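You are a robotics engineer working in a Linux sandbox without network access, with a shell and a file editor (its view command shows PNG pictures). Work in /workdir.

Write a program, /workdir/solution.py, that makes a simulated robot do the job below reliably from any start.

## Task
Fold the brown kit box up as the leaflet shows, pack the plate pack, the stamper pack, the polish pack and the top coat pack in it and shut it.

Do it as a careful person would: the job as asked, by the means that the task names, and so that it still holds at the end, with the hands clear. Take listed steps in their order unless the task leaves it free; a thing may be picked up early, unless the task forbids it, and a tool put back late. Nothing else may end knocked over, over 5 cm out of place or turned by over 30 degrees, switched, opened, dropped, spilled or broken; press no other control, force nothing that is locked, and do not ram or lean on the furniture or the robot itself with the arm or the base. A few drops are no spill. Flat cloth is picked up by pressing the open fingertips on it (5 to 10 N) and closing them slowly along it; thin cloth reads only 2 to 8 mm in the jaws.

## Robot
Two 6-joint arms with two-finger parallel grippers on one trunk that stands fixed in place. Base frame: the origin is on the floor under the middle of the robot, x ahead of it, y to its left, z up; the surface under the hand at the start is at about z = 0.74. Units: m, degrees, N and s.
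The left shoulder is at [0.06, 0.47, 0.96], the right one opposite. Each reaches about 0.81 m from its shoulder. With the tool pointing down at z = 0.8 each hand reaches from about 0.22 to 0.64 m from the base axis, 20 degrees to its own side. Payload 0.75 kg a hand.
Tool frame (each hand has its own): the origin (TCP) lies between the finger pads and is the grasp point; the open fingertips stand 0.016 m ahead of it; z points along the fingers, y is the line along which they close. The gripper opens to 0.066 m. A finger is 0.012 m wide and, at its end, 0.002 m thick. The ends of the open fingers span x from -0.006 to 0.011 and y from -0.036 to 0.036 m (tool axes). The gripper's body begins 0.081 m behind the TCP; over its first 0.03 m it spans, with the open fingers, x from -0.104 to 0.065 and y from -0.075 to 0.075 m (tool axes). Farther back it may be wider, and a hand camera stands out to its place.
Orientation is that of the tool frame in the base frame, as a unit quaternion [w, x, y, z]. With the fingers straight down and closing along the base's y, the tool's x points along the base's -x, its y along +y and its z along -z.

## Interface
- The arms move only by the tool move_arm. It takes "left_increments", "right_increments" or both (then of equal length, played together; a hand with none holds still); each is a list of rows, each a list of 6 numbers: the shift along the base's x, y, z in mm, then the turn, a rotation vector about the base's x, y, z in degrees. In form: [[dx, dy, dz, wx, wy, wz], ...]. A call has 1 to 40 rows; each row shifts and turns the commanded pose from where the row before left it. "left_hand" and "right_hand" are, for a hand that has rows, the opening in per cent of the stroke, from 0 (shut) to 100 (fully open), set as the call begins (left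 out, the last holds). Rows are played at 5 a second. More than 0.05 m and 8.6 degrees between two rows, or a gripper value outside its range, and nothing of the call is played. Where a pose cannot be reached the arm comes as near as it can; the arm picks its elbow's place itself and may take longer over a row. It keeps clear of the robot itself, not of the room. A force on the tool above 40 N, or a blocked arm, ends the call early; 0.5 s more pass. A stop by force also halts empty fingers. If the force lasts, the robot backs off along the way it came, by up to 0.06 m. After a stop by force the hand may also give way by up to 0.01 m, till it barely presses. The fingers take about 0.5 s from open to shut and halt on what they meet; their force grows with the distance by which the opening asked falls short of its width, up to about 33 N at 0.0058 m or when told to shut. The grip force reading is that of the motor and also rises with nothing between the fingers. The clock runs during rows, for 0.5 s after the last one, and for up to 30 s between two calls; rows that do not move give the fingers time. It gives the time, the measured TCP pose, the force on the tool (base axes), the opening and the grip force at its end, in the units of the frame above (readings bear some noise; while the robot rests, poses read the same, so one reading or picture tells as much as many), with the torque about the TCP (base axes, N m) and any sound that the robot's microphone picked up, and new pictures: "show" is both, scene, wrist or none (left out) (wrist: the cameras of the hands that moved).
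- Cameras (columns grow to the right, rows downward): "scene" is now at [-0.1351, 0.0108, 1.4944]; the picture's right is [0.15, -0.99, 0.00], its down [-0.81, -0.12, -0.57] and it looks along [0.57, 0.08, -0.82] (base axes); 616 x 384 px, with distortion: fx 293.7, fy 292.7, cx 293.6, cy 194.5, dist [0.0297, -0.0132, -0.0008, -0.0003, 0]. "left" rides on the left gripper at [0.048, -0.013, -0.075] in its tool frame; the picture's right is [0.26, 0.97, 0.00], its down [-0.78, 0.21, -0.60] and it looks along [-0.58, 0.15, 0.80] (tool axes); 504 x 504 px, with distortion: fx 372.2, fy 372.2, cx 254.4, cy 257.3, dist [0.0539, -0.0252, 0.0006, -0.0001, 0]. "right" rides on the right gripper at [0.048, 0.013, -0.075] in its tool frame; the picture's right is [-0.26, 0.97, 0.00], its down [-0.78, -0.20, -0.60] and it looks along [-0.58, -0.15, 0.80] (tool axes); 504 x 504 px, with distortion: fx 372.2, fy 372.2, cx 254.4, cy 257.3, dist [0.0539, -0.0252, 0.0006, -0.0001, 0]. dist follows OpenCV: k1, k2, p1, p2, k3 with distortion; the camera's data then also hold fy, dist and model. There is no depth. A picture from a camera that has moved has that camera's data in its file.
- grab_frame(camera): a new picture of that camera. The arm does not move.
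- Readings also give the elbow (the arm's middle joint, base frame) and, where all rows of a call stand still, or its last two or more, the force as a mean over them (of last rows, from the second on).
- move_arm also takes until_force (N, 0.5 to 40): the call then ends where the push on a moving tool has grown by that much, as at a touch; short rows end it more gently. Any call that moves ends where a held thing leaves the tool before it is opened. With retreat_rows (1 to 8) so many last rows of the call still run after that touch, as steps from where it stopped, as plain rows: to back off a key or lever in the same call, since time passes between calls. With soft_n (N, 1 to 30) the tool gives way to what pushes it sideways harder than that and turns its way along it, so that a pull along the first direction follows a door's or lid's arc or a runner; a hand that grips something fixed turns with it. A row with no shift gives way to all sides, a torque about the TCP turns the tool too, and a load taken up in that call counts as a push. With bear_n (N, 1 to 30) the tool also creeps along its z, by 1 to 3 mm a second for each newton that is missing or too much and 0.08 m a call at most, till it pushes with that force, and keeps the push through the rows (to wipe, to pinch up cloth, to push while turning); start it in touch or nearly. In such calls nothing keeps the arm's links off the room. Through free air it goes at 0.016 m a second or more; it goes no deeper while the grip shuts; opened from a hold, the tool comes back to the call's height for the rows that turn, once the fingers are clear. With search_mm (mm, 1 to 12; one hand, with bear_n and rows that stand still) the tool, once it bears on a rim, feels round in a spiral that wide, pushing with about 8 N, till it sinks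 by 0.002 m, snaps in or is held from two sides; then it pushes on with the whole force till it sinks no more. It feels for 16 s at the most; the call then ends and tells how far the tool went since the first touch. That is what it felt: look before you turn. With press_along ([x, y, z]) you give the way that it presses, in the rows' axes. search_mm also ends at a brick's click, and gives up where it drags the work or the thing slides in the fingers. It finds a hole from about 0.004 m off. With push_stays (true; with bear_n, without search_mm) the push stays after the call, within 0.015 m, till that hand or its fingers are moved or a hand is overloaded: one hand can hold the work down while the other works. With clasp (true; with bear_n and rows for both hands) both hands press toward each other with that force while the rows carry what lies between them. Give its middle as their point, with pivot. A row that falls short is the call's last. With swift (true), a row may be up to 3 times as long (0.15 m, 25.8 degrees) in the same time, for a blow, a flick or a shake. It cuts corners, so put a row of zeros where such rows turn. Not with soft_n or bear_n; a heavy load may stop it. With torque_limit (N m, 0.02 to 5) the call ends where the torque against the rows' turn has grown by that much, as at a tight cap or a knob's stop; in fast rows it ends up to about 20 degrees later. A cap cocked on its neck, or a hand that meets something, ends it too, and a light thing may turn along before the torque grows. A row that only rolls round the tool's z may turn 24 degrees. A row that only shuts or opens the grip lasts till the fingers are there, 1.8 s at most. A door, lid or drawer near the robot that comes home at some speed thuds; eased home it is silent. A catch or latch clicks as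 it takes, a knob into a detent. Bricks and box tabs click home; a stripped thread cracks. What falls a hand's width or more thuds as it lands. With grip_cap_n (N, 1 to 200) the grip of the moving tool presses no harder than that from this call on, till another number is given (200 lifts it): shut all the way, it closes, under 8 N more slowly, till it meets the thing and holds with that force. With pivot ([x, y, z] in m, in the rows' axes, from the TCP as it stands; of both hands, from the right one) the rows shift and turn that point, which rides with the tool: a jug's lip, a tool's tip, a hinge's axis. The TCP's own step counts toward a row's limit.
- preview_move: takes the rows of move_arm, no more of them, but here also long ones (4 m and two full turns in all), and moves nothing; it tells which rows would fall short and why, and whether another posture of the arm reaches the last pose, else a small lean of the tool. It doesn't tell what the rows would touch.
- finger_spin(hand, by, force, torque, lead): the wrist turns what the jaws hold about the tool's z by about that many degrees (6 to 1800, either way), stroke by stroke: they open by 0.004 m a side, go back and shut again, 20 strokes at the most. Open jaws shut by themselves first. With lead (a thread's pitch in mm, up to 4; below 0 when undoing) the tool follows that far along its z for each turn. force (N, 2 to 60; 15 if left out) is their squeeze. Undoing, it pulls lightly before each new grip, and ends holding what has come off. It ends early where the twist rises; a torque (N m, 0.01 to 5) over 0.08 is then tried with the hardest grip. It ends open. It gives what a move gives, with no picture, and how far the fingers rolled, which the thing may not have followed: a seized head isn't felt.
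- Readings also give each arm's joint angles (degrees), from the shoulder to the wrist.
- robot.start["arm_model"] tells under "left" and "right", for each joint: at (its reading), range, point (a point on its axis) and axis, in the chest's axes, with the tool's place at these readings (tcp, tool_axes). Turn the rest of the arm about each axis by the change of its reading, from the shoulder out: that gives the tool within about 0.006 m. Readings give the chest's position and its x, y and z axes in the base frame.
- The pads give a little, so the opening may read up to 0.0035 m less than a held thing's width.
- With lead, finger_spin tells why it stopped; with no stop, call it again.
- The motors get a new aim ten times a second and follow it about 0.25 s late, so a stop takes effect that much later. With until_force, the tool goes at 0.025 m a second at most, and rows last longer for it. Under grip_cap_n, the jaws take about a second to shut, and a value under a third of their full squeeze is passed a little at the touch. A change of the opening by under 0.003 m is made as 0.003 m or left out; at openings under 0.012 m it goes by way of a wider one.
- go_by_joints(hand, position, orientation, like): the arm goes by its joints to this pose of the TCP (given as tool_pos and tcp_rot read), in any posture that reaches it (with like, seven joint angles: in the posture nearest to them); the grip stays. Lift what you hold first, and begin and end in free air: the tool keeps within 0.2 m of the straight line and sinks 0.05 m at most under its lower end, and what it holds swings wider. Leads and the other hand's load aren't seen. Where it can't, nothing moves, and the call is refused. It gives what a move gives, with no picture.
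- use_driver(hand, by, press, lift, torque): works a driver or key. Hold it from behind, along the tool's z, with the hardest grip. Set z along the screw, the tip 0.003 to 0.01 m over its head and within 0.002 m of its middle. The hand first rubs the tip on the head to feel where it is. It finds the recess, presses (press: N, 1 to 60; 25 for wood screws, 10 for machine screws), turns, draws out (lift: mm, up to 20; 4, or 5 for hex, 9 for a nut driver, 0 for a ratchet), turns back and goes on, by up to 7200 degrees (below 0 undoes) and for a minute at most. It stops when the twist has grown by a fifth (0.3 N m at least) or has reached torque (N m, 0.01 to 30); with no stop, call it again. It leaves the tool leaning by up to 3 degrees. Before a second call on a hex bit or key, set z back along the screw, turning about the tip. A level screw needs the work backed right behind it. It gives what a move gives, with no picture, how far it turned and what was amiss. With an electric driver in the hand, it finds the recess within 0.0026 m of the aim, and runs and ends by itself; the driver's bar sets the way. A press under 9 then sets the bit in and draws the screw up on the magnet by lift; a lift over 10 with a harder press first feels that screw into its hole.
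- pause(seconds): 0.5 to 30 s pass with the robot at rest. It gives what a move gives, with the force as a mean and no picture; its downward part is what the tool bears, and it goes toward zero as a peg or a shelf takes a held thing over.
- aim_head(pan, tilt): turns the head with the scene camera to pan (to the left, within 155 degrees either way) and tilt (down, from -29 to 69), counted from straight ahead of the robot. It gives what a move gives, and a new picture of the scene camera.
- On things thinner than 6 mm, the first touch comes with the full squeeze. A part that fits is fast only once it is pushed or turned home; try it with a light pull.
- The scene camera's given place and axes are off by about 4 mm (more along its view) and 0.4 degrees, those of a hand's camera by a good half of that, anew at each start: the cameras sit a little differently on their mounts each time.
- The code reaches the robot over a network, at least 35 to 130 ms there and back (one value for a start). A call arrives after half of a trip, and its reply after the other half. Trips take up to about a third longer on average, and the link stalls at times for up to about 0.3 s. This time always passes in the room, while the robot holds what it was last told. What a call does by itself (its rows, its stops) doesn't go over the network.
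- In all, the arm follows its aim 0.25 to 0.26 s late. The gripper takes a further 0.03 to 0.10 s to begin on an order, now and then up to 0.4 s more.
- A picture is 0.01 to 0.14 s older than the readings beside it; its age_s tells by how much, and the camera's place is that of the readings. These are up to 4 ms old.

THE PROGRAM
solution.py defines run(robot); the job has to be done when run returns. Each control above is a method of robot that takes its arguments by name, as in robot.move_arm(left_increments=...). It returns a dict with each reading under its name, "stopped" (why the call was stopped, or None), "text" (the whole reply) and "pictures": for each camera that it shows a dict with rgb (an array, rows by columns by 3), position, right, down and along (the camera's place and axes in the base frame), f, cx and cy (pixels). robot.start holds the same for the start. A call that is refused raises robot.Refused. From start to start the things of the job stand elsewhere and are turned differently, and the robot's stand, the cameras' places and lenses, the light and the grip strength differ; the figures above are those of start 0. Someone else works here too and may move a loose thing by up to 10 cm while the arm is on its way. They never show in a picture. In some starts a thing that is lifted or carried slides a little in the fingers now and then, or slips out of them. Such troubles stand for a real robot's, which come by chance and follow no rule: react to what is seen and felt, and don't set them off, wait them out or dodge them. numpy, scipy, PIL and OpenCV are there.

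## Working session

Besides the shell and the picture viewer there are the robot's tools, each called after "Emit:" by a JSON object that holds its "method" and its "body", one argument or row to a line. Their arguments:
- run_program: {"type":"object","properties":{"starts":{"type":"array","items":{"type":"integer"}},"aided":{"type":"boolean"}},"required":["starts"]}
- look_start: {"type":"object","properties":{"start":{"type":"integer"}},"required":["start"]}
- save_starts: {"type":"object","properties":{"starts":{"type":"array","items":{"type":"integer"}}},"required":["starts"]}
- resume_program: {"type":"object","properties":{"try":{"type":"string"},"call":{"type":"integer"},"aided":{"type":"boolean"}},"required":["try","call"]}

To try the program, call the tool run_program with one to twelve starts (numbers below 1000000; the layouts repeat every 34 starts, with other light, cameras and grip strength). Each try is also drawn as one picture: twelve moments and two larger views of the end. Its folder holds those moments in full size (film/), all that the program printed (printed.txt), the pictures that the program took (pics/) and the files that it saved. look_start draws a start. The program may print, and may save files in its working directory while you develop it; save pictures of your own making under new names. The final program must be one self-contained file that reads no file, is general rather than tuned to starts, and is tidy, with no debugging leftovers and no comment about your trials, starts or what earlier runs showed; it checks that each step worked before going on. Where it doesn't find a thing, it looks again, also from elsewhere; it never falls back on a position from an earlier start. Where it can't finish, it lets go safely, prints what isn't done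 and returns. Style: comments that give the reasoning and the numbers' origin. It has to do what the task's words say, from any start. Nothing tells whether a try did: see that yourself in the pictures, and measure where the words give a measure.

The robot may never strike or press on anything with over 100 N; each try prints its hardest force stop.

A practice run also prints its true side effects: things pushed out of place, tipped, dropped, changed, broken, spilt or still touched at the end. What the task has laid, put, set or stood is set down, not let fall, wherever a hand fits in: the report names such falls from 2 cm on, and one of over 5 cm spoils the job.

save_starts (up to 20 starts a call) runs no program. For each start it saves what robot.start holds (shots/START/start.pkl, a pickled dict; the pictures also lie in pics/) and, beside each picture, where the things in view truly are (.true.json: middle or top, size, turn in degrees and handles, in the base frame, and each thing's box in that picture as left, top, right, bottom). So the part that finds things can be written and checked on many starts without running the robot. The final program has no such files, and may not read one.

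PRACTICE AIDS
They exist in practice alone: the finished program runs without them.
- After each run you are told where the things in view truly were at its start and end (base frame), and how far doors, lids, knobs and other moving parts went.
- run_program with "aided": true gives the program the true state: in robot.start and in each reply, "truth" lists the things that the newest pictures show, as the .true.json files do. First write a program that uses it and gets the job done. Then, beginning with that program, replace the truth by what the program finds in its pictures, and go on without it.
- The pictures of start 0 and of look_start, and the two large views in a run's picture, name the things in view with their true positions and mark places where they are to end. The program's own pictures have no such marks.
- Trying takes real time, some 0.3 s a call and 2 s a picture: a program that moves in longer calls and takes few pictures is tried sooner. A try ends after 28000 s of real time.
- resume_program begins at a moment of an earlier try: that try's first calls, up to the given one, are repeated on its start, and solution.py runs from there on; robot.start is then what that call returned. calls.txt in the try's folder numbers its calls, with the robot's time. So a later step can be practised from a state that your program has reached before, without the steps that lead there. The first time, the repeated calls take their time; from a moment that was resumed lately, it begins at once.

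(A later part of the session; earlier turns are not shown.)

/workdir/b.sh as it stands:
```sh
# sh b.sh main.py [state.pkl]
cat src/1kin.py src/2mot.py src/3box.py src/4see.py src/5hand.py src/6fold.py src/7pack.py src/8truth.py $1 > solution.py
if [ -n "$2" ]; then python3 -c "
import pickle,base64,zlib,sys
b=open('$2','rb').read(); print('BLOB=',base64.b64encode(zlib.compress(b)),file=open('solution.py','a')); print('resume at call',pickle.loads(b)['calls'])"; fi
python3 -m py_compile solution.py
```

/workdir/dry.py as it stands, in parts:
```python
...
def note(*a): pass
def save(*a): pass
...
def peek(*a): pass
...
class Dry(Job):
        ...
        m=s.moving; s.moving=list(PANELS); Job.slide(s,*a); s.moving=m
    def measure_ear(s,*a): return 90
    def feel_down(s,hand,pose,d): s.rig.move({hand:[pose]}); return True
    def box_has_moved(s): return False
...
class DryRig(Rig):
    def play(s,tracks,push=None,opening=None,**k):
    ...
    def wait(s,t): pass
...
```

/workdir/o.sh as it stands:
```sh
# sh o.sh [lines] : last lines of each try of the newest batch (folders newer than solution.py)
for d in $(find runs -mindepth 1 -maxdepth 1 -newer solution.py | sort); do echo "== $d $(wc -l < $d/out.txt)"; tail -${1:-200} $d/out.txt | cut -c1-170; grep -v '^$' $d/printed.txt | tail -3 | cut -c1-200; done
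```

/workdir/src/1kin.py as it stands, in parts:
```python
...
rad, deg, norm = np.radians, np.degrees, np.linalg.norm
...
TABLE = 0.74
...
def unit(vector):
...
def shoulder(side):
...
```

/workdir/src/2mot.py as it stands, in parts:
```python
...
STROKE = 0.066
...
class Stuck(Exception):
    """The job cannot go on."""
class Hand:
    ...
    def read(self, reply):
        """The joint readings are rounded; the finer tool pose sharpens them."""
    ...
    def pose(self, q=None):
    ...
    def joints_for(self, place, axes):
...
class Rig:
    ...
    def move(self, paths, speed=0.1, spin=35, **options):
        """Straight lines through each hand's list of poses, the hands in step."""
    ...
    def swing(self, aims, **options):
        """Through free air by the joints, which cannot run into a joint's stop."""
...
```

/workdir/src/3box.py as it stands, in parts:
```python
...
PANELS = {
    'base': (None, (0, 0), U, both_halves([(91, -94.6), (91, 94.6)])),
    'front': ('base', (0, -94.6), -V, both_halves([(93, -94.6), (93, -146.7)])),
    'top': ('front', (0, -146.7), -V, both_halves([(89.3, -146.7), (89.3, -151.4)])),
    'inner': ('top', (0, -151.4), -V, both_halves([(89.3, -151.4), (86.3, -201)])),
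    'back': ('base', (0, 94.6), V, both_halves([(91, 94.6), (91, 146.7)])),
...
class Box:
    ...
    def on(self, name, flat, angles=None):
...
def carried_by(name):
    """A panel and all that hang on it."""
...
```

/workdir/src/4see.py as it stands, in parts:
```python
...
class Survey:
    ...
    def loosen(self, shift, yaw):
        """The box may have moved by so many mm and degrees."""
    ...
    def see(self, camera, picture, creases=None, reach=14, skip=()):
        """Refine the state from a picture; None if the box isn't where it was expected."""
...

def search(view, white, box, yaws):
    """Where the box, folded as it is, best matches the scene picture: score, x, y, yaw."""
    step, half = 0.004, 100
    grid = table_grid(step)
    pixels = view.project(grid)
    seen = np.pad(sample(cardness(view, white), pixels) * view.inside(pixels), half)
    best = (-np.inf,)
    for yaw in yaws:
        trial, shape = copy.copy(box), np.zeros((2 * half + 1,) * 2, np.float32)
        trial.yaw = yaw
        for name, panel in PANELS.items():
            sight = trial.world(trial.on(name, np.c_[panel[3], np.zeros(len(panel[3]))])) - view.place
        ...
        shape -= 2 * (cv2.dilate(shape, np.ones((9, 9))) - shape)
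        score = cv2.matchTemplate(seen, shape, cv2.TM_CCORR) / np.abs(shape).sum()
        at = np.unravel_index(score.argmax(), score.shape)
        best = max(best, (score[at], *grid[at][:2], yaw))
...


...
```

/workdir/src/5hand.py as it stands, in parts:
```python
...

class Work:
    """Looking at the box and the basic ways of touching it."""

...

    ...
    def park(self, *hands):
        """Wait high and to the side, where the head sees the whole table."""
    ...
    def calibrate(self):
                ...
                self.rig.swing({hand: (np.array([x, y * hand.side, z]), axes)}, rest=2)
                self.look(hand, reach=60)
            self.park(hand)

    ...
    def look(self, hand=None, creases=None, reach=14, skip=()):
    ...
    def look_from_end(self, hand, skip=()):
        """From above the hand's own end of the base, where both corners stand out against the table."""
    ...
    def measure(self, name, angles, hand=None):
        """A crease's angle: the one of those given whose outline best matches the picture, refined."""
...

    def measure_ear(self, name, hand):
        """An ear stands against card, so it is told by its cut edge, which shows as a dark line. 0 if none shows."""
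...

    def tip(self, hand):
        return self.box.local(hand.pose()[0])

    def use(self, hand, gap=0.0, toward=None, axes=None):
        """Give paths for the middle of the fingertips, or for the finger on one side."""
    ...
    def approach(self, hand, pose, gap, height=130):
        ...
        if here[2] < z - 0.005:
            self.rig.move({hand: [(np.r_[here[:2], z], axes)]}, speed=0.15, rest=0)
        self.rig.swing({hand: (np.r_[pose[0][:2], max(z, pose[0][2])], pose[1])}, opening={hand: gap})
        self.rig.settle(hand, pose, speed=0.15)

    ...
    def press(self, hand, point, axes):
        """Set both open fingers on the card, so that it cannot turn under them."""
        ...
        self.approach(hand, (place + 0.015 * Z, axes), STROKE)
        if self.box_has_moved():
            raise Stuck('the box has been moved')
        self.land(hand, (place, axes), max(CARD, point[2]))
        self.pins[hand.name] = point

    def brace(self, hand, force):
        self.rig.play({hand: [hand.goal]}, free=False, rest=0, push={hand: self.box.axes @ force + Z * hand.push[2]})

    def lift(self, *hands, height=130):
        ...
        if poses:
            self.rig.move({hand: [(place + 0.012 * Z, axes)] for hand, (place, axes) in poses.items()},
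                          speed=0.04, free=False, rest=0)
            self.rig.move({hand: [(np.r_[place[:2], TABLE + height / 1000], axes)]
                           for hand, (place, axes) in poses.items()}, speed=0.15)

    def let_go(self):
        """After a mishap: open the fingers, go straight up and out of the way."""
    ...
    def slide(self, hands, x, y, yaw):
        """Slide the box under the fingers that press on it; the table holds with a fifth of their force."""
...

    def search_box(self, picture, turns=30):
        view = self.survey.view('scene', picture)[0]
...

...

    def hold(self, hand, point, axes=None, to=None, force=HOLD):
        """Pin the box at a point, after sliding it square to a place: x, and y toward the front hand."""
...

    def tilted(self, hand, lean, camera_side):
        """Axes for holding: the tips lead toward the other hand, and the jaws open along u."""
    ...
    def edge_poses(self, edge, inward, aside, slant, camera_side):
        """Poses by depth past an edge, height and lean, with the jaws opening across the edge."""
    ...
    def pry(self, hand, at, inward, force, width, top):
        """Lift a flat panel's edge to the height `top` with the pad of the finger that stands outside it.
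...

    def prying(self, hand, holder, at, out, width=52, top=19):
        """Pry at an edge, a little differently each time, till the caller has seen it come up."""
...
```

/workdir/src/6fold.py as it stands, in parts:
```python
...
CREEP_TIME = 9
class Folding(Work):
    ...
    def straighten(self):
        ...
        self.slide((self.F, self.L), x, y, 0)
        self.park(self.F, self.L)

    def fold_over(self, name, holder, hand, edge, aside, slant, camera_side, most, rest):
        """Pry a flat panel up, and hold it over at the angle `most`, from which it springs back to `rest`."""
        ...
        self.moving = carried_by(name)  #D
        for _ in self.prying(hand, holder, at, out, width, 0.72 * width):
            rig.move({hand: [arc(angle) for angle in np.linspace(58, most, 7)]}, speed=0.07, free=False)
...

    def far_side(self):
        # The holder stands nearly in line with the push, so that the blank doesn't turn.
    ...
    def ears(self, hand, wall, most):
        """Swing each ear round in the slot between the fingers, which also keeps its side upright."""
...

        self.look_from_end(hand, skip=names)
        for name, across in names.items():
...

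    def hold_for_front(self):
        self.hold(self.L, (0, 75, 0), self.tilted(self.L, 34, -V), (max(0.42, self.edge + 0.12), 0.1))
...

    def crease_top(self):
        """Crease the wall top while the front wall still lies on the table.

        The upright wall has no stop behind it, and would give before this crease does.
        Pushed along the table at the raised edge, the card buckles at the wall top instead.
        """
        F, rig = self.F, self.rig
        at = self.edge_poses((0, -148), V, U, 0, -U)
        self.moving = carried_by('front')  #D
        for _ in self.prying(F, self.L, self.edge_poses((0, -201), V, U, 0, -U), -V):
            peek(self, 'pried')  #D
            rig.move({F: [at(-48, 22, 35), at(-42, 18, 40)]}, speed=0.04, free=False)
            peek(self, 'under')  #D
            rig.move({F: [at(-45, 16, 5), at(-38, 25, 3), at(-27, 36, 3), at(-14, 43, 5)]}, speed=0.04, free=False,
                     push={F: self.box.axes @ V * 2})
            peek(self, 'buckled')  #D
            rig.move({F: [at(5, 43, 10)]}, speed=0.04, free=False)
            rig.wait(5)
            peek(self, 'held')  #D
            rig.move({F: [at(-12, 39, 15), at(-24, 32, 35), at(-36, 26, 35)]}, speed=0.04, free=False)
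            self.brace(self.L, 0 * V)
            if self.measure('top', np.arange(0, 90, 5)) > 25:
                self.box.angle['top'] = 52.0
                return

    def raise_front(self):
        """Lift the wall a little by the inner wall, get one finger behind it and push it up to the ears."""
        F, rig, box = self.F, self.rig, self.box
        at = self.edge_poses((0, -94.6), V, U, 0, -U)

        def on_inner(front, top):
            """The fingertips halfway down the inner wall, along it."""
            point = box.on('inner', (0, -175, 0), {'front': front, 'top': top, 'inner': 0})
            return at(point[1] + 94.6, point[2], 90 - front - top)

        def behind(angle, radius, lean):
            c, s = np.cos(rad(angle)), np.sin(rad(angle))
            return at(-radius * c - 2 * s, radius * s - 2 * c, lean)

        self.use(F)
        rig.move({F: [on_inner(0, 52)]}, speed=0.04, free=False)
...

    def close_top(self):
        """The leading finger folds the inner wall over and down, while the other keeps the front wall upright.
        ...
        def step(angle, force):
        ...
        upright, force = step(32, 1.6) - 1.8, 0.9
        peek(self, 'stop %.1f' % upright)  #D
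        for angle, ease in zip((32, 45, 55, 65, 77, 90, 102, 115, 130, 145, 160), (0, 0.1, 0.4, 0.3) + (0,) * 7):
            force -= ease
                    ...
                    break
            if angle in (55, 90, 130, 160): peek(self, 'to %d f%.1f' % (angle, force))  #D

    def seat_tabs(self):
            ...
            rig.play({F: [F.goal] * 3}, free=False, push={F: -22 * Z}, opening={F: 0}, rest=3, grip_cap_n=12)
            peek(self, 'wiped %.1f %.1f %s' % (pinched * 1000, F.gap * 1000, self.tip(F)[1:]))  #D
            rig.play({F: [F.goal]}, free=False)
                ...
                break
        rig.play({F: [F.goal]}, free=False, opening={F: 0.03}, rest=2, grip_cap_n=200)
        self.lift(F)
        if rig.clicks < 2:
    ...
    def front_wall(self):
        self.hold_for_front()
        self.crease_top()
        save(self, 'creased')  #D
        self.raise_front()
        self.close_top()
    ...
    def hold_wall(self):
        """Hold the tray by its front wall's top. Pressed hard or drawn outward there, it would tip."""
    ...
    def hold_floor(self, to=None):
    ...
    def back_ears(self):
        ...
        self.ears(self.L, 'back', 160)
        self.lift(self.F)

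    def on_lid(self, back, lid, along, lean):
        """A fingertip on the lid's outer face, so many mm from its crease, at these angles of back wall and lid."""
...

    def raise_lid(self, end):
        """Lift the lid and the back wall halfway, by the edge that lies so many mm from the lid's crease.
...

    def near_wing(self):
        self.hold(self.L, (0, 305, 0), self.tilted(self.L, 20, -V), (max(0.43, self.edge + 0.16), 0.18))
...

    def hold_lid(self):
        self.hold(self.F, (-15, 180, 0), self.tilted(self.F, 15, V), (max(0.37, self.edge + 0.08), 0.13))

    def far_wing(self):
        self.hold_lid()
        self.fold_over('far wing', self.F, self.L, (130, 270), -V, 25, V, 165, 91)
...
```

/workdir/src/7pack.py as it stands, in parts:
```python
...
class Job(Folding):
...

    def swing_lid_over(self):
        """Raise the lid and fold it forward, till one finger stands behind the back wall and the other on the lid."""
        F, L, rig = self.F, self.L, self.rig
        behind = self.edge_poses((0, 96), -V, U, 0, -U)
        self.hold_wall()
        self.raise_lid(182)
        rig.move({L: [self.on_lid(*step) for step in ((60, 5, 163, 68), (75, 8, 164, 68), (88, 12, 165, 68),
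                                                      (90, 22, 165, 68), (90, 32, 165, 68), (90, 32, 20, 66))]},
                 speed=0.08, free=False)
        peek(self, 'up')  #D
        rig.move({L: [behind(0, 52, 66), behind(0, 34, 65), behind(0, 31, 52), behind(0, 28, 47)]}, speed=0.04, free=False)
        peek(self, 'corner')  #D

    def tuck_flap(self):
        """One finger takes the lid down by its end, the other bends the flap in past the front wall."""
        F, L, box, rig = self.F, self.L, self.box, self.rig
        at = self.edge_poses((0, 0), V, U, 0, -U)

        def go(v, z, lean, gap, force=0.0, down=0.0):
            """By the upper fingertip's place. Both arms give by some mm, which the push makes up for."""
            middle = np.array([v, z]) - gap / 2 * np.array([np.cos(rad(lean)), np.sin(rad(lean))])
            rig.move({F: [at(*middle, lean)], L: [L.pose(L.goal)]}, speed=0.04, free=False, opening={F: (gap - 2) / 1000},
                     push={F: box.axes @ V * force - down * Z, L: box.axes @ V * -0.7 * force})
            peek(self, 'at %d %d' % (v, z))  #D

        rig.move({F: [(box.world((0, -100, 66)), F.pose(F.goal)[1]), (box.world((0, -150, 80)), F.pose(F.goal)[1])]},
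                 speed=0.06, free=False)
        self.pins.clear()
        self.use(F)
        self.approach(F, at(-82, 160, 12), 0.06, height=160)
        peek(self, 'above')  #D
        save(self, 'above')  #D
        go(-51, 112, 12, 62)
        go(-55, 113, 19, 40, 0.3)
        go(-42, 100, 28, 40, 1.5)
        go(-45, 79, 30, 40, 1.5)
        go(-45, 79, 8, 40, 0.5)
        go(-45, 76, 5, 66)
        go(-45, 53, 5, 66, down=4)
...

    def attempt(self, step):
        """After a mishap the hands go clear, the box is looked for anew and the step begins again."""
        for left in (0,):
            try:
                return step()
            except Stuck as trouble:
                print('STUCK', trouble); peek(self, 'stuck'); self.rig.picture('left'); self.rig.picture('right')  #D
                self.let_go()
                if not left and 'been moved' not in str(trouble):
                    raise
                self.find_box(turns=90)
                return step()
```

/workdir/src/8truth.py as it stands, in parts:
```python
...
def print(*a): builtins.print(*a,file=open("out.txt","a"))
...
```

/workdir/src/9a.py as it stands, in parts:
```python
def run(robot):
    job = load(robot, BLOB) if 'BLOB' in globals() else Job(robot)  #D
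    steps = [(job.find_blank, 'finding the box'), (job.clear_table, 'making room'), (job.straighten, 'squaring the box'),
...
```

```bash
cd /workdir && python3 - <<'EOF'
import re
def sub(path, old, new):
    s=open(path).read(); assert s.count(old)==1,(path,old[:50],s.count(old)); open(path,'w').write(s.replace(old,new))
def cut(path, start, end, new):
    s=open(path).read(); i=s.index(start); j=s.index(end,i+1) if end else len(s); open(path,'w').write(s[:i]+new+s[j:])
H,F,P,S='src/5hand.py','src/6fold.py','src/7pack.py','src/4see.py'
sub(S,'''def search(view, white, box, yaws):
    """Where the box, folded as it is, best matches the scene picture: score, x, y, yaw."""''','''def search(view, white, box, yaws, bonus=0.0):
    """Where the box, folded as it is, best matches the scene picture: score, x, y, yaw.

    A bonus for its last known place keeps an arm that hides part of it from misleading the search.
    """''')
sub(S,'''        at = np.unravel_index(score.argmax()''','''        score += bonus * (np.hypot(norm(grid[..., :2] - [box.x, box.y], axis=-1), 0.15 * (yaw - box.yaw)) < 0.012)
        at = np.unravel_index(score.argmax()''')
cut(H,'    def search_box(','    def hold(','''    def search_box(self, picture, turns, bonus):
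        view = self.survey.view('scene', picture)[0]
        return search(view, self.white, self.box, self.box.yaw + rad(np.arange(-turns, turns + 1, 3)), bonus)

    def box_has_moved(self):
        score, x, y, yaw = self.search_box(self.rig.picture('scene'), 45, 0.06)
        moved = norm([x - self.box.x, y - self.box.y, 0.15 * (yaw - self.box.yaw)]) > 0.02
        if moved: note(self, 'moved? %.2f %.3f %.3f %.0f' % (score, x, y, deg(yaw)))  #D
        return moved

    def find_box(self, turns=30):
        picture = self.rig.picture('scene')
        score, *place = self.search_box(picture, turns, 0.0)
        if score < 0.4:
            raise Stuck('the box is not in sight')
        self.box.x, self.box.y, self.box.yaw = place
        self.survey.loosen(6, 3)
        self.survey.see('scene', picture, reach=6)
        if score < .53: note(self, 'found %.2f' % score)  #D

''')
cut(H,'    def measure_ear(','    def tip(','')
sub(H,'''                self.look(hand, reach=60)
''','''                if self.box_has_moved():
                    raise Stuck('the box has been moved')
                self.look(hand, reach=60)
''')
sub(H,'''            self.rig.move({hand: [(np.r_[place[:2], TABLE + height / 1000], axes)]
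                           for hand, (place, axes) in poses.items()}, speed=0.15)
''','''            self.rig.move({hand: [within_reach(hand, np.r_[place[:2], TABLE + height / 1000], axes)]
                           for hand, (place, axes) in poses.items()}, speed=0.15)
''')
sub(H,'''            self.rig.move({hand: [(place + 0.012 * Z, axes)] for hand, (place, axes) in poses.items()},
''','''            self.rig.move({hand: [within_reach(hand, place + 0.012 * Z, axes)] for hand, (place, axes) in poses.items()},
''')
sub(H,'''            self.rig.move({hand: [(np.r_[here[:2], z], axes)]}, speed=0.15, rest=0)
''','''            self.rig.move({hand: [within_reach(hand, np.r_[here[:2], z], axes)]}, speed=0.15, rest=0)
''')
sub(H,'''        self.rig.swing({hand: (np.r_[pose[0][:2], max(z, pose[0][2])], pose[1])}, opening={hand: gap})
''','''        self.rig.swing({hand: within_reach(hand, np.r_[pose[0][:2], max(z, pose[0][2])], pose[1])}, opening={hand: gap})
''')
sub(H,'''class Work:
''','''def within_reach(hand, place, axes):
    """A pose in free air, drawn toward the shoulder if the arm is too short for it."""
    inward = unit((shoulder(hand.side) - place) * [1, 1, 0])
    poses = [(place + inward * shift, axes) for shift in np.arange(0, 0.08, 0.004)]
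    return next((pose for pose in poses if hand.joints_for(*pose) is not None), poses[0])


class Work:
''')
sub(H,'''    def brace(self''','''    def pinch(self, hand):
        """Shut the fingers; whether they hold card. It reads 0.8 to 2 mm, and empty fingers 0.3 at most."""
        self.rig.play({hand: [hand.goal]}, free=False, opening={hand: 0}, rest=8, grip_cap_n=15)
        if hand.gap < 0.0008: print('    gap', round(hand.gap * 1000, 1))  #D
        return hand.gap > 0.00055

    def release(self, hand, gap=STROKE):
        self.rig.play({hand: [hand.goal]}, free=False, opening={hand: gap}, rest=3, grip_cap_n=200)

    def brace(self''')
cut(H,'    def prying(',None,'''    def prying(self, hand, holder, name, at, out, width):
        """Lift a panel's edge to about 45 degrees, a little differently each time, till the caller is content."""
        for force in (2.3, 2.3, 2.8, 1.9, 2.5, 3.2):
            self.use(hand, STROKE, out, at(0, 0, 8)[1])
            self.approach(hand, at(-8, 50, 8), STROKE, height=100)
            self.survey.loosen(3, 1.5)
            self.look(hand, reach=20)
            self.brace(holder, 2 * out)
            if self.box.angle[name] < 15:
                self.pry(hand, at, -out, force, width, 0.72 * width)
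            else:
                self.rig.move({hand: [at(-8, 5, 20), at(8, 5, 25), at(0.38 * width, 0.55 * width, 25)]}, speed=0.05, free=False)
                self.box.angle[name] = 0.0
            yield
        raise Stuck('the %s would not come up' % name)
''')
sub(F,"for _ in self.prying(hand, holder, at, out, width, 0.72 * width):","for _ in self.prying(hand, holder, name, at, out, width):")
sub(F,'''    def far_side(self):''','''    def take_edge(self, hand, holder, name, edge):
        """Pry up the panel at either end of the blank and pinch it halfway down, at 55 degrees."""
        crease, out = np.r_[PANELS[name][1], 0], PANELS[name][2]
        width = (np.r_[edge, 0] - crease) @ out
        at = self.edge_poses(edge, -out, U, 0, -U)

        def under(radius, lean):
            return at(width - radius * np.cos(rad(55)), radius * np.sin(rad(55)), lean)

        for _ in self.prying(hand, holder, name, at, out, width):
            peek(self, 'pried')  #D
            self.rig.move({hand: [under(0.78 * width, 26)]}, speed=0.05, free=False, rest=0, push={hand: 0.5 * hand.push})
            self.brace(holder, 0 * U)
            # The hand follows the closing, so that the finger under the card stays where it is.
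            for gap in (STROKE, 0.046, 0.026, 0.006):
                self.use(hand, gap, out, at(0, 0, 8)[1])
                self.rig.move({hand: [under(width - 26, 35)]}, speed=0.05, free=False, rest=0, opening={hand: gap})
            self.use(hand)
            if self.pinch(hand):
                peek(self, 'pinched')  #D
                return
            self.lift(hand, height=60)
            self.release(hand)

    def far_side(self):''')
cut(F,'        self.look_from_end(hand, skip=names)','    def hold_for_front','''        def swing_round(across):
            self.approach(hand, at(across, 0), 0.03, height=85)
            rig.play({hand: [hand.goal]}, free=False, opening={hand: 0.005}, rest=2)
            rig.move({hand: [at(across, angle) for angle in np.linspace(0, most, 12)]}, speed=0.05, free=False)
            rig.wait(CREEP_TIME)
            rig.move({hand: [at(across, angle) for angle in np.linspace(most, 96, 6)]}, speed=0.06, free=False)
            came_along = self.pinch(hand)
            self.release(hand, 0.03)
            self.lift(hand, height=85)
            return came_along

        self.look_from_end(hand, skip=names)
        for name, across in names.items():
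            self.moving = [name, PANELS[name][0]]  #D
            if box.angle[name] < 45 and not swing_round(across):
                raise Stuck('the %s slipped out of the fingers' % name)
            box.angle[name] = 90.0
            peek(self, 'ear')  #D

''')
cut(F,'    def crease_top(self):','    def close_top(self):','''    def crease_top(self):
        """Crease the wall top while the front wall still lies on the table, then lift the wall a little.

        The upright wall has no stop behind it, and would give before this crease does. Of the
        two creases 5 mm apart, a push along the table makes the lower one take the bend.
        """
        F, rig, box = self.F, self.rig, self.box
        at = self.edge_poses((0, -94.6), V, U, 0, -U)

        def on_inner(front, top):
            """The fingertips halfway down the inner wall, along it."""
            point = box.on('inner', (0, -175, 0), {'front': front, 'top': top, 'inner': 0})
            return at(point[1] + 94.6, point[2], 90 - front - top)

        self.moving = carried_by('front')  #D
        self.take_edge(F, self.L, 'top', (0, -201))
        self.brace(self.L, -3.5 * V)
        rig.move({F: [on_inner(3, top) for top in (55, 70, 85)]}, speed=0.03, spin=15, free=False, push={F: box.axes @ V * 4})
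        rig.wait(5)
        peek(self, 'held')  #D
        box.angle['top'] = 42.0
        rig.move({F: [on_inner(3, 70)]}, speed=0.04, free=False, rest=0)
        self.brace(self.L, 0 * V)
        rig.move({F: [on_inner(front, 50) for front in (15, 30, 45, 60)]}, speed=0.04, free=False, rest=5)
        peek(self, 'lifted')  #D
        rig.move({F: [on_inner(45, 48), on_inner(30, 48)]}, speed=0.04, free=False)
        if not self.pinch(F):
            raise Stuck('the inner wall slipped out of the fingers')
        self.release(F)
        box.angle['front'] = 26.0

    def raise_front(self):
        """Get one finger behind the wall and push it up to the ears."""
        F, rig, box = self.F, self.rig, self.box
        at = self.edge_poses((0, -94.6), V, U, 0, -U)

        def behind(angle, radius, lean):
            c, s = np.cos(rad(angle)), np.sin(rad(angle))
            return at(-radius * c - 2 * s, radius * s - 2 * c, lean)

        self.use(F, STROKE, -V, at(0, 0, 0)[1])
        if self.tip(F)[2] > 80:
            self.approach(F, at(-75, 45, 35), STROKE)
        rig.move({F: [at(-75, 35, 35), at(-62, 14, 50), behind(24, 43, 58)]}, speed=0.04, free=False)
        # Leaning far over, the fingers let the inner wall pass under the leading one.
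        rig.move({F: [behind(45, 43, 65), behind(68, 43, 67), behind(82, 42, 66)]}, speed=0.04, free=False, rest=4,
                 push={F: box.axes @ V})
        if self.measure('front', np.arange(0, 100, 5)) < 60:
            raise Stuck('the front wall did not come up')

''')
sub(F,'''        self.crease_top()
        save(self, 'creased')  #D
''','''        if self.box.angle['front'] < 15:
            self.crease_top()
        save(self, 'creased')  #D
''')
sub(F,'''        rig.play({F: [F.goal]}, free=False, opening={F: 0.03}, rest=2, grip_cap_n=200)
''','''        self.release(F, 0.03)
''')
sub(F,"            if angle in (55, 90, 130, 160): peek(self, 'to %d f%.1f' % (angle, force))  #D","            if angle == 160: peek(self, 'to %d f%.1f' % (angle, force))  #D")
sub(F,"        peek(self, 'stop %.1f' % upright)  #D\n","")
sub(F,"peek(self, 'wiped %.1f %.1f %s' % (pinched * 1000, F.gap * 1000, self.tip(F)[1:]))","peek(self, 'wiped %.1f' % (pinched * 1000))")
sub(F,'''        self.lift(self.F)

    def on_lid(''','''        self.park(self.F, self.L)

    def on_lid(''')
cut(F,'    def raise_lid(self, end):','    def near_wing','''    def on_flap(self, back, flap):
        """The fingertips on the flap and along it, with back wall and lid in line."""
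        point = self.box.on('flap', (0, 347, 0), {'back': back, 'lid': 0, 'flap': flap})
        return self.edge_poses((0, 94.6), -V, U, 0, -U)(94.6 - point[1], point[2], 90 - back - flap)

    def hold_lid(self, y):
        self.hold(self.F, (-15, 170, 0), self.tilted(self.F, 22, V), (max(0.37, self.edge + 0.08), y))

    def back_wall(self):
        """Stand the back wall up against the ears, with the flap for a handle, then lay the lid down again.

        Wings and flap can only be creased while the table backs the lid.
        """
        F, L, box, rig = self.F, self.L, self.box, self.rig
        self.hold_lid(0.07)
        self.moving = carried_by('back')  #D
        self.take_edge(L, F, 'flap', (0, 373))
        box.angle['flap'] = 28.0
        self.lift(F)
        self.hold_floor()
        # The lid's crease gives by some 8 degrees, so the way goes that much beyond upright.
        way = [self.on_flap(back, np.interp(back, [0, 25, 95], [55, 45, -22])) for back in np.linspace(0, 95, 11)]
        rig.move({L: way}, speed=0.1, free=False, rest=5)
        upright = self.measure('back', np.arange(0, 110, 5)) > 70
        box.angle['back'] = 0.0
        rig.move({L: way[::-1]}, speed=0.1, free=False)
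        rig.wait(CREEP_TIME)
        peek(self, 'down')  #D
        self.release(L)
        self.lift(L)
        if not upright:
            raise Stuck('the back wall did not come up')
        self.press(L, (0, 305, 0), self.tilted(L, 20, -V))
        self.slide((F, L), max(0.43, self.edge + 0.16), 0.18 * F.side, 0)
        self.lift(F)

''')
cut(F,'''    def hold_lid(self):
''','    def far_wing','')
s=open(F).read().replace("self.hold_lid()","self.hold_lid(0.13)"); open(F,'w').write(s)
cut(P,'    def swing_lid_over(self):','    def tuck_flap','''    def swing_lid_over(self):
        """Raise the lid and fold it forward, till one finger stands behind the back wall and the other on the lid.

        Lifted by the flap and held so, the lid stays up far enough for the fingers to get under it.
        """
        F, L, rig = self.F, self.L, self.rig
        behind = self.edge_poses((0, 96), -V, U, 0, -U)
        self.hold_wall()
        self.moving = carried_by('back')  #D
        self.look_from_end(L)
        place, axes = self.on_flap(0, 70)
        self.approach(L, (place - 0.04 * axes[:, 2], axes), 0.04)
        rig.move({L: [(place, axes)]}, speed=0.05, free=False)
        if not self.pinch(L):
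            raise Stuck('the flap is not between the fingers')
        rig.move({L: [self.on_flap(back, 70 - 0.2 * back) for back in np.linspace(0, 48, 6)]}, speed=0.1, free=False)
        rig.wait(CREEP_TIME)
        peek(self, 'raised')  #D
        rig.move({L: [self.on_flap(back, 68) for back in (36, 24, 12)]}, speed=0.1, free=False)
        self.release(L, 0.04)
        place, axes = L.pose(L.goal)
        rig.move({L: [(place + 0.05 * Z, axes), behind(-275, 130, 20)]}, speed=0.1, free=False)
        peek(self, 'left up')  #D
        rig.move({L: [behind(-262, 12, 50)]}, speed=0.1, opening={L: 0})
        rig.move({L: [behind(-226, 12, 50), self.on_lid(14, 0, 172, 62), self.on_lid(28, 0, 165, 70), self.on_lid(45, 2, 162, 68)]},
                 speed=0.06, free=False)
        if self.measure('back', np.arange(0, 70, 5)) < 30:
            raise Stuck('the lid did not come up')
        rig.move({L: [self.on_lid(*step) for step in ((60, 5, 163, 68), (75, 8, 164, 68), (88, 12, 165, 68),
                                                      (90, 22, 165, 68), (90, 32, 165, 68))]}, speed=0.08, free=False)
        peek(self, 'over')  #D
        self.use(L, STROKE, V, behind(0, 0, 66)[1])
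        rig.move({L: [self.on_lid(90, 32, 130, 68), self.on_lid(90, 32, 20, 66)]}, speed=0.08, free=False, opening={L: STROKE})
        peek(self, 'up')  #D
        rig.move({L: [behind(0, 52, 66), behind(0, 34, 65), behind(0, 31, 52), behind(0, 28, 47)]}, speed=0.04, free=False)
        peek(self, 'corner')  #D

''')
cut(P,'    def attempt(self, step):',None,'''    def attempt(self, step):
        """After a mishap the hands go clear, the box is looked for anew and the step begins again."""
        for tries_left in (2, 1, 0):
            try:
                if tries_left < 2 and self.box:
                    self.find_box(turns=90)
                return step()
            except Stuck as trouble:
                print('STUCK', trouble); peek(self, 'stuck'); self.rig.picture('left'); self.rig.picture('right')  #D
                self.let_go()
                if step == self.shut: raise  #D
                if not tries_left:
                    raise


''')
sub('dry.py',"    def measure_ear(s,*a): return 90\n","    def pinch(s,h): h.gap=0; return True\n")
EOF
python3 t5.py
```

```text
['back_wall'] the left hand cannot reach [ 0.385 -0.15   0.755]
near_side: hands=28(fold_over/near_side) F:far side=10(bear/hold) F:far front ear=7(bear/hold) | front_wall: F:far front ear=11(seat_tabs/front_wall) | back_ears: hands=30(swing_round/ears) F:front=0(bear/hold) F:top=1(bear/hold) F:inner=1(press/hold) F:far front ear=8(press/hold) F:near front ear=8(press/hold) | back_wall: JF=1(approach/press)
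['back_wall'] the left hand cannot reach [ 0.385 -0.15   0.755]
near_side: hands=28(fold_over/near_side) F:far side=10(press/hold) F:far front ear=7(press/hold) | front_ears: JL=2(bear/slide) | front_wall: F:far front ear=11(seat_tabs/front_wall) | back_ears: hands=30(swing_round/ears) F:front=0(bear/hold) F:top=1(bear/hold) F:inner=1(press/hold) F:far front ear=8(press/hold) F:near front ear=8(press/hold) | back_wall: JF=1(approach/press)
```

```bash
cd /workdir && python3 - <<'EOF'
def sub(path, old, new):
    s=open(path).read(); assert s.count(old)==1,(path,old[:50],s.count(old)); open(path,'w').write(s.replace(old,new))
F='src/6fold.py'
sub(F,'''        self.hold_lid(0.07)
''','''        self.hold_floor((max(0.37, self.edge + 0.08), 0.08))
        self.hold_lid(0.08)
''')
sub(F,'''        self.lift(F)
        self.hold_floor()
''','''        self.hold_floor()
''')
sub('src/5hand.py','''        self.use(hand)
        self.approach(hand, (place + 0.015 * Z, axes), STROKE)
''','''        self.lift(hand, height=30)
        self.use(hand)
        self.approach(hand, (place + 0.015 * Z, axes), STROKE)
''')
EOF
python3 t5.py
```

```text
near_side: hands=28(fold_over/near_side) F:far side=10(bear/hold) F:far front ear=7(bear/hold) | front_wall: F:far front ear=11(seat_tabs/front_wall) | back_ears: hands=30(swing_round/ears) F:front=0(bear/hold) F:top=1(bear/hold) F:inner=1(press/hold) F:far front ear=8(press/hold) F:near front ear=8(press/hold) | back_wall: F:top=10(press/hold) F:inner=10(press/hold) | near_wing: hands=33(prying/fold_over) | mid: F:top=10(press/hold) F:inner=10(press/hold) | shut: table=11(swing_lid_over/shut) F:front=0(press/hold) F:top=1(bear/hold) F:inner=1(press/hold) F:far front ear=8(bear/hold) F:near front ear=8(press/hold)
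near_side: hands=28(fold_over/near_side) F:far side=10(press/hold) F:far front ear=7(press/hold) | front_ears: JL=2(bear/slide) | front_wall: F:far front ear=11(seat_tabs/front_wall) | back_ears: hands=30(swing_round/ears) F:front=0(bear/hold) F:top=1(bear/hold) F:inner=1(press/hold) F:far front ear=8(press/hold) F:near front ear=8(press/hold) | back_wall: F:top=10(press/hold) F:inner=10(press/hold) | near_wing: hands=33(prying/fold_over) | mid: F:top=10(press/hold) F:inner=10(bear/hold) | shut: table=11(swing_lid_over/shut) F:front=0(press/hold) F:top=1(bear/hold) F:inner=1(press/hold) F:far front ear=8(press/hold) F:near front ear=8(press/hold)
```

```bash
cd /workdir && sed -i "s/if 'BLOB' in globals() else/if robot.start['clock'] > 1 else/" src/9a.py && sh b.sh src/9a.py runs/064_start16/pack_all.pkl
```

```text
resume at call 925
```

Emit:
{"method": "resume_program", "body": {
  "try": "064_start16",
  "call": 925,
  "aided": true
}}

```text
start 16: the program ran to its end; ended at 1371 s after 45 calls; force stops 1, the hardest at 43 N; side effects: none; picture: runs/065_start16/film.png
truly, at the start (base frame, m): brown kit box middle [0.387, 0.099, 0.741], turned 175.0 degrees; plate pack middle [0.609, -0.363, 0.749], turned -63.0 degrees; brown kit box inside top [0.387, 0.098, 0.742], turned 175.0 degrees; stamper pack middle [0.349, -0.435, 0.753], turned 3.0 degrees; polish pack middle [0.396, 0.381, 0.753], turned 74.0 degrees; top coat pack middle [0.642, 0.427, 0.753], turned -33.0 degrees; brown kit box lid middle [0.366, -0.138, 0.741], turned to 0.0 degrees (shut 90.0, open 0.0); brown kit box left lid wing middle [0.474, -0.151, 0.741], turned to 0.0 degrees (shut 90.0, open 0.0); brown kit box lid flap middle [0.356, -0.25, 0.741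], turned to 0.0 degrees (shut 90.0, open 0.0); brown kit box right lid wing middle [0.258, -0.132, 0.741], turned to 0.0 degrees (shut 90.0, open 0.0); brown kit box back wall middle [0.376, -0.021, 0.741], turned to -0.0 degrees (shut 90.0, open 0.0); brown kit box front wall middle [0.398, 0.219, 0.741], turned to -0.0 degrees (shut 90.0, open 0.0); brown kit box wall top middle [0.4, 0.248, 0.741], turned to -0.0 degrees (shut 90.0, open 0.0); brown kit box left back ear middle [0.493, -0.031, 0.741], turned to 0.0 degrees (shut 90.0, open 0.0); brown kit box right front ear middle [0.282, 0.23, 0.741], turned to -0.0 degrees (shut 90.0, open 0.0); brown kit box inner wall middle [0.403, 0.275, 0.741], turned to -0.0 degrees (shut 90.0, open 0.0)
truly, at the end (base frame, m): brown kit box middle [0.352, 0.007, 0.741], turned -180.0 degrees; plate pack middle [0.351, -0.023, 0.751], turned 1.0 degrees; brown kit box inside top [0.352, 0.006, 0.742], turned -180.0 degrees; stamper pack middle [0.304, 0.049, 0.755], turned 91.0 degrees; polish pack middle [0.394, 0.043, 0.755], turned -90.0 degrees; top coat pack middle [0.348, 0.044, 0.755], turned -90.0 degrees; brown kit box lid flap middle [0.353, -0.231, 0.934], turned to 67.4 degrees (shut 90.0, open 0.0); brown kit box right lid wing middle [0.265, -0.172, 0.859], turned to 91.0 degrees (shut 90.0, open 0.0); brown kit box lid middle [0.353, -0.186, 0.843], turned to 16.5 degrees (shut 90.0, open 0.0); brown kit box left lid wing middle [0.438, -0.172, 0.859], turned to 95.1 degrees (shut 90.0, open 0.0)
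truly, parts that move: brown kit box lid turns from 90 (shut) to 0 (open) degrees: 0 at the start, -1.1 to 35.1 on the way, 16.5 at the end; brown kit box left lid wing turns from 90 (shut) to 0 (open) degrees: 0 at the start, 0 to 160.4 on the way, 95.1 at the end; brown kit box lid flap turns from 90 (shut) to 0 (open) degrees: 0 at the start, 0 to 119 on the way, 67.4 at the end; brown kit box right lid wing turns from 90 (shut) to 0 (open) degrees: 0 at the start, 0 to 153.6 on the way, 91 at the end; brown kit box back wall turns from 90 (shut) to 0 (open) degrees: -0 at the start, -2.7 to 90.8 on the way, 81.7 at the end; brown kit box front wall turns from 90 (shut) to 0 (open) degrees: -0 at the start, -0 to 90.6 on the way, 89.5 at the end; brown kit box wall top turns from 90 (shut) to 0 (open) degrees: -0 at the start, -0.1 to 101.7 on the way, 88.7 at the end; brown kit box left back ear turns from 90 (shut) to 0 (open) degrees: 0 at the start, -14.4 to 158.9 on the way, 96.8 at the end
```

```bash
cd /workdir; sh o.sh 60
```

```text
== runs/065_start16 9
945 raised front=90 top=90/89 inner=90/90 lid=0/9 flap=70/56 fs=90? ffe=90 fbe=90/93? fw=91/95 ns=90 nfe=90 nbe=90/93? nw=91 | 366 6 -1 / 348 3 -1
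949 left up lid=0/4 flap=70/65
952 measured back front=90/90 back=46/0? lid=0/10 | 364 6 -1 / 349 5 0
954 over lid=0/31
956 up back=46/90 lid=0/29
    957 stopped in row 10 (right hand): the force on the tool passed its limit at 43 N (the readings are from after the stop); the commanded pose is now the measured on
STUCK the arm fell short (stopped in row 10 (right hand): the force on the tool passed its limit at 43 N (the readings are from after the stop); the commanded pose is now
960 stuck front=90 lid=0/35 fbe=90/97 nbe=90/97 | 364 6 -1 / 352 7 0
Stopped, since the arm fell short (stopped in row 10 (right hand): the force on the tool passed its limit at 43 N (the readings are from after the stop); the commanded po
```

```bash
cd /workdir && tail -22 runs/065_start16/trace.txt | cut -d' ' -f1-2 > /dev/null; grep -E '^95[3-9] ' runs/065_start16/trace.txt | sed 's/ l \[.* r \[/ r [/' | cut -c1-200; ls runs/065_start16/pics | tail -12; cat sh.py
```

```text
953 1348.5 r [363.7  -4.9 932.3] g[0.4 2.1 1.4] p[0. 0. 0.] f[-0.1  0.2  0.6] F[-5.9, -7.6, 3.1] gap0.0 25.6
955 1351.0 r [361.3 -80.9 810.9] g[ 1.3  1.3 -0.2] p[0. 0. 0.] f[0.1 0.3 0.5] F[0.1, 0.9, 5.4] gap65.8 0.0
957 1353.6 r [367.8 -83.4 800.5] g[ -5.4  -6.8 -32.5] p[0. 0. 0.] f[  7.5 -10.9 -10.8] F[2.2, 1.3, 2.5] gap66.0 0.0
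958 1354.4 r [367.5 -82.6 801.1] g[ -5.1  -7.6 -33.1] p[0. 0. 0.] f[  7.9 -11.9 -12.1] F[0.3, 1.3, 4.9] gap66.0 0.0
959 1355.2 r [367.7 -82.7 801.2] g[ -5.3  -7.4 -33.2] p[0. 0. 0.] f[  7.8 -12.  -12.1] F[0.6, 0.2, 1.7] gap66.0 0.0
1016_scene.json
1016_scene.png
1018_scene.json
1018_scene.png
1022_scene.json
1022_scene.png
1023_left.json
1023_left.png
1024_right.json
1024_right.png
991_scene.json
991_scene.png
# python3 sh.py run cam i0 i1 [x0 y0 x1 y1] : sheet of pictures (indices among that camera's pictures)
import sys,glob,cv2,numpy as np,os
d=glob.glob('runs/'+sys.argv[1]+'*')[0]; fs=sorted(glob.glob(d+'/pics/*_'+sys.argv[2]+'.png')); print(len(fs),[os.path.basename(f)[:3] for f in fs][:60])
sel=[fs[int(i)] for i in sys.argv[3].split(',')] if ',' in sys.argv[3] else fs[slice(*[int(v) if v else None for v in sys.argv[3].split(':')])]
c=list(map(int,sys.argv[4:8])) or ([130,40,490,280] if sys.argv[2]=='scene' else [0,0,504,504]); ims=[]
for f in sel:
    im=cv2.imread(f)[c[1]:c[3],c[0]:c[2]]; im=cv2.resize(im,(400,int(400*im.shape[0]/im.shape[1])),interpolation=cv2.INTER_CUBIC); cv2.putText(im,os.path.basename(f)[:3],(3,14),0,.5,(0,255,255)); ims.append(im)
if len(ims)>9: ims=[cv2.resize(i,None,fx=.6,fy=.6,interpolation=cv2.INTER_AREA) for i in ims]
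cols=min(5 if len(ims)>9 else 3,len(ims)); ims+=[ims[0]*0]*(-len(ims)%cols); cv2.imwrite('v/a.png',np.vstack([np.hstack(ims[i:i+cols]) for i in range(0,len(ims),cols)]))
```

```bash
cd /workdir && python3 - <<'EOF'
def sub(path, old, new):
    s=open(path).read(); assert s.count(old)==1,(path,old[:50],s.count(old)); open(path,'w').write(s.replace(old,new))
P='src/7pack.py'
sub(P,"[behind(0, 52, 66), behind(0, 34, 65), behind(0, 31, 52), behind(0, 28, 47)]","[behind(-8, 68, 67), behind(-8, 36, 64), behind(-2, 31, 54), behind(0, 28, 47)]")
EOF
sh b.sh src/9a.py runs/064_start16/pack_all.pkl
```

```text
resume at call 925
```

Emit:
{"method": "resume_program", "body": {
  "try": "064_start16",
  "call": 925,
  "aided": true
}}

```text
start 16: the program ran to its end; ended at 1415 s after 70 calls; force stops 0; side effects: none; picture: runs/066_start16/film.png
truly, at the start (base frame, m): brown kit box middle [0.387, 0.099, 0.741], turned 175.0 degrees; plate pack middle [0.609, -0.363, 0.749], turned -63.0 degrees; brown kit box inside top [0.387, 0.098, 0.742], turned 175.0 degrees; stamper pack middle [0.349, -0.435, 0.753], turned 3.0 degrees; polish pack middle [0.396, 0.381, 0.753], turned 74.0 degrees; top coat pack middle [0.642, 0.427, 0.753], turned -33.0 degrees; brown kit box lid middle [0.366, -0.138, 0.741], turned to 0.0 degrees (shut 90.0, open 0.0); brown kit box left lid wing middle [0.474, -0.151, 0.741], turned to 0.0 degrees (shut 90.0, open 0.0); brown kit box lid flap middle [0.356, -0.25, 0.741], turned to 0.0 degrees (shut 90.0, open 0.0); brown kit box right lid wing middle [0.258, -0.132, 0.741], turned to 0.0 degrees (shut 90.0, open 0.0); brown kit box back wall middle [0.376, -0.021, 0.741], turned to -0.0 degrees (shut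 90.0, open 0.0); brown kit box front wall middle [0.398, 0.219, 0.741], turned to -0.0 degrees (shut 90.0, open 0.0); brown kit box wall top middle [0.4, 0.248, 0.741], turned to -0.0 degrees (shut 90.0, open 0.0); brown kit box left back ear middle [0.493, -0.031, 0.741], turned to 0.0 degrees (shut 90.0, open 0.0); brown kit box right front ear middle [0.282, 0.23, 0.741], turned to -0.0 degrees (shut 90.0, open 0.0); brown kit box inner wall middle [0.403, 0.275, 0.741], turned to -0.0 degrees (shut 90.0, open 0.0)
truly, at the end (base frame, m): 
truly, parts that move: brown kit box lid turns from 90 (shut) to 0 (open) degrees: 0 at the start, 0 to 92.4 on the way, 92.1 at the end; brown kit box left lid wing turns from 90 (shut) to 0 (open) degrees: 0 at the start, 0 to 95.2 on the way, 95.1 at the end; brown kit box lid flap turns from 90 (shut) to 0 (open) degrees: 0 at the start, 0 to 117.2 on the way, 117.2 at the end; brown kit box right lid wing turns from 90 (shut) to 0 (open) degrees: 0 at the start, 0 to 91.1 on the way, 91 at the end; brown kit box back wall turns from 90 (shut) to 0 (open) degrees: -0 at the start, -0 to 90.8 on the way, 89.8 at the end; brown kit box front wall turns from 90 (shut) to 0 (open) degrees: -0 at the start, -0 to 90.5 on the way, 89.5 at the end; brown kit box wall top turns from 90 (shut) to 0 (open) degrees: -0 at the start, -0 to 88.7 on the way, 88.7 at the end; brown kit box left back ear turns from 90 (shut) to 0 (open) degrees: 0 at the start, 0 to 103.7 on the way, 89.8 at the end
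```

```bash
cd /workdir; sh o.sh 60
```

```text
== runs/066_start16 19
945 raised front=90 top=90/89 inner=90/90 lid=0/9 flap=70/56 fs=90? ffe=90 fbe=90/93? fw=91/95 ns=90 nfe=90 nbe=90/93? nw=91 | 366 6 -1 / 348 3 -1
949 left up lid=0/4 flap=70/65
952 measured back front=90/90 back=46/0? lid=0/10 | 364 6 -1 / 349 4 0
954 over lid=0/31
956 up back=46/90 lid=0/28
958 corner lid=0/54 flap=70 fbe=90/103 nbe=90/103 | 364 6 -1 / 351 7 0
963 above front=90? fbe=90/100 nbe=90/100
965 1363s SAVE above 
967 at -51 112 lid=0/69
969 at -55 113 fbe=90/98 nbe=90/98
971 at -42 100 lid=0/73 flap=70/117? fbe=90/95 nbe=90/95 | 364 6 -1 / 351 8 0
973 at -45 79 lid=0/80
975 at -45 79 back=46/88 fbe=90/91 nbe=90/91 | 364 6 -1 / 353 10 0
977 at -45 76 back=46/90
979 at -45 53 lid=0/92
982 let go 
990 measured lid back=89/90? lid=84/92 flap=88/117? | 368 9 -1 / 353 10 0
993 later 
995 1415s SAVE shut 
```

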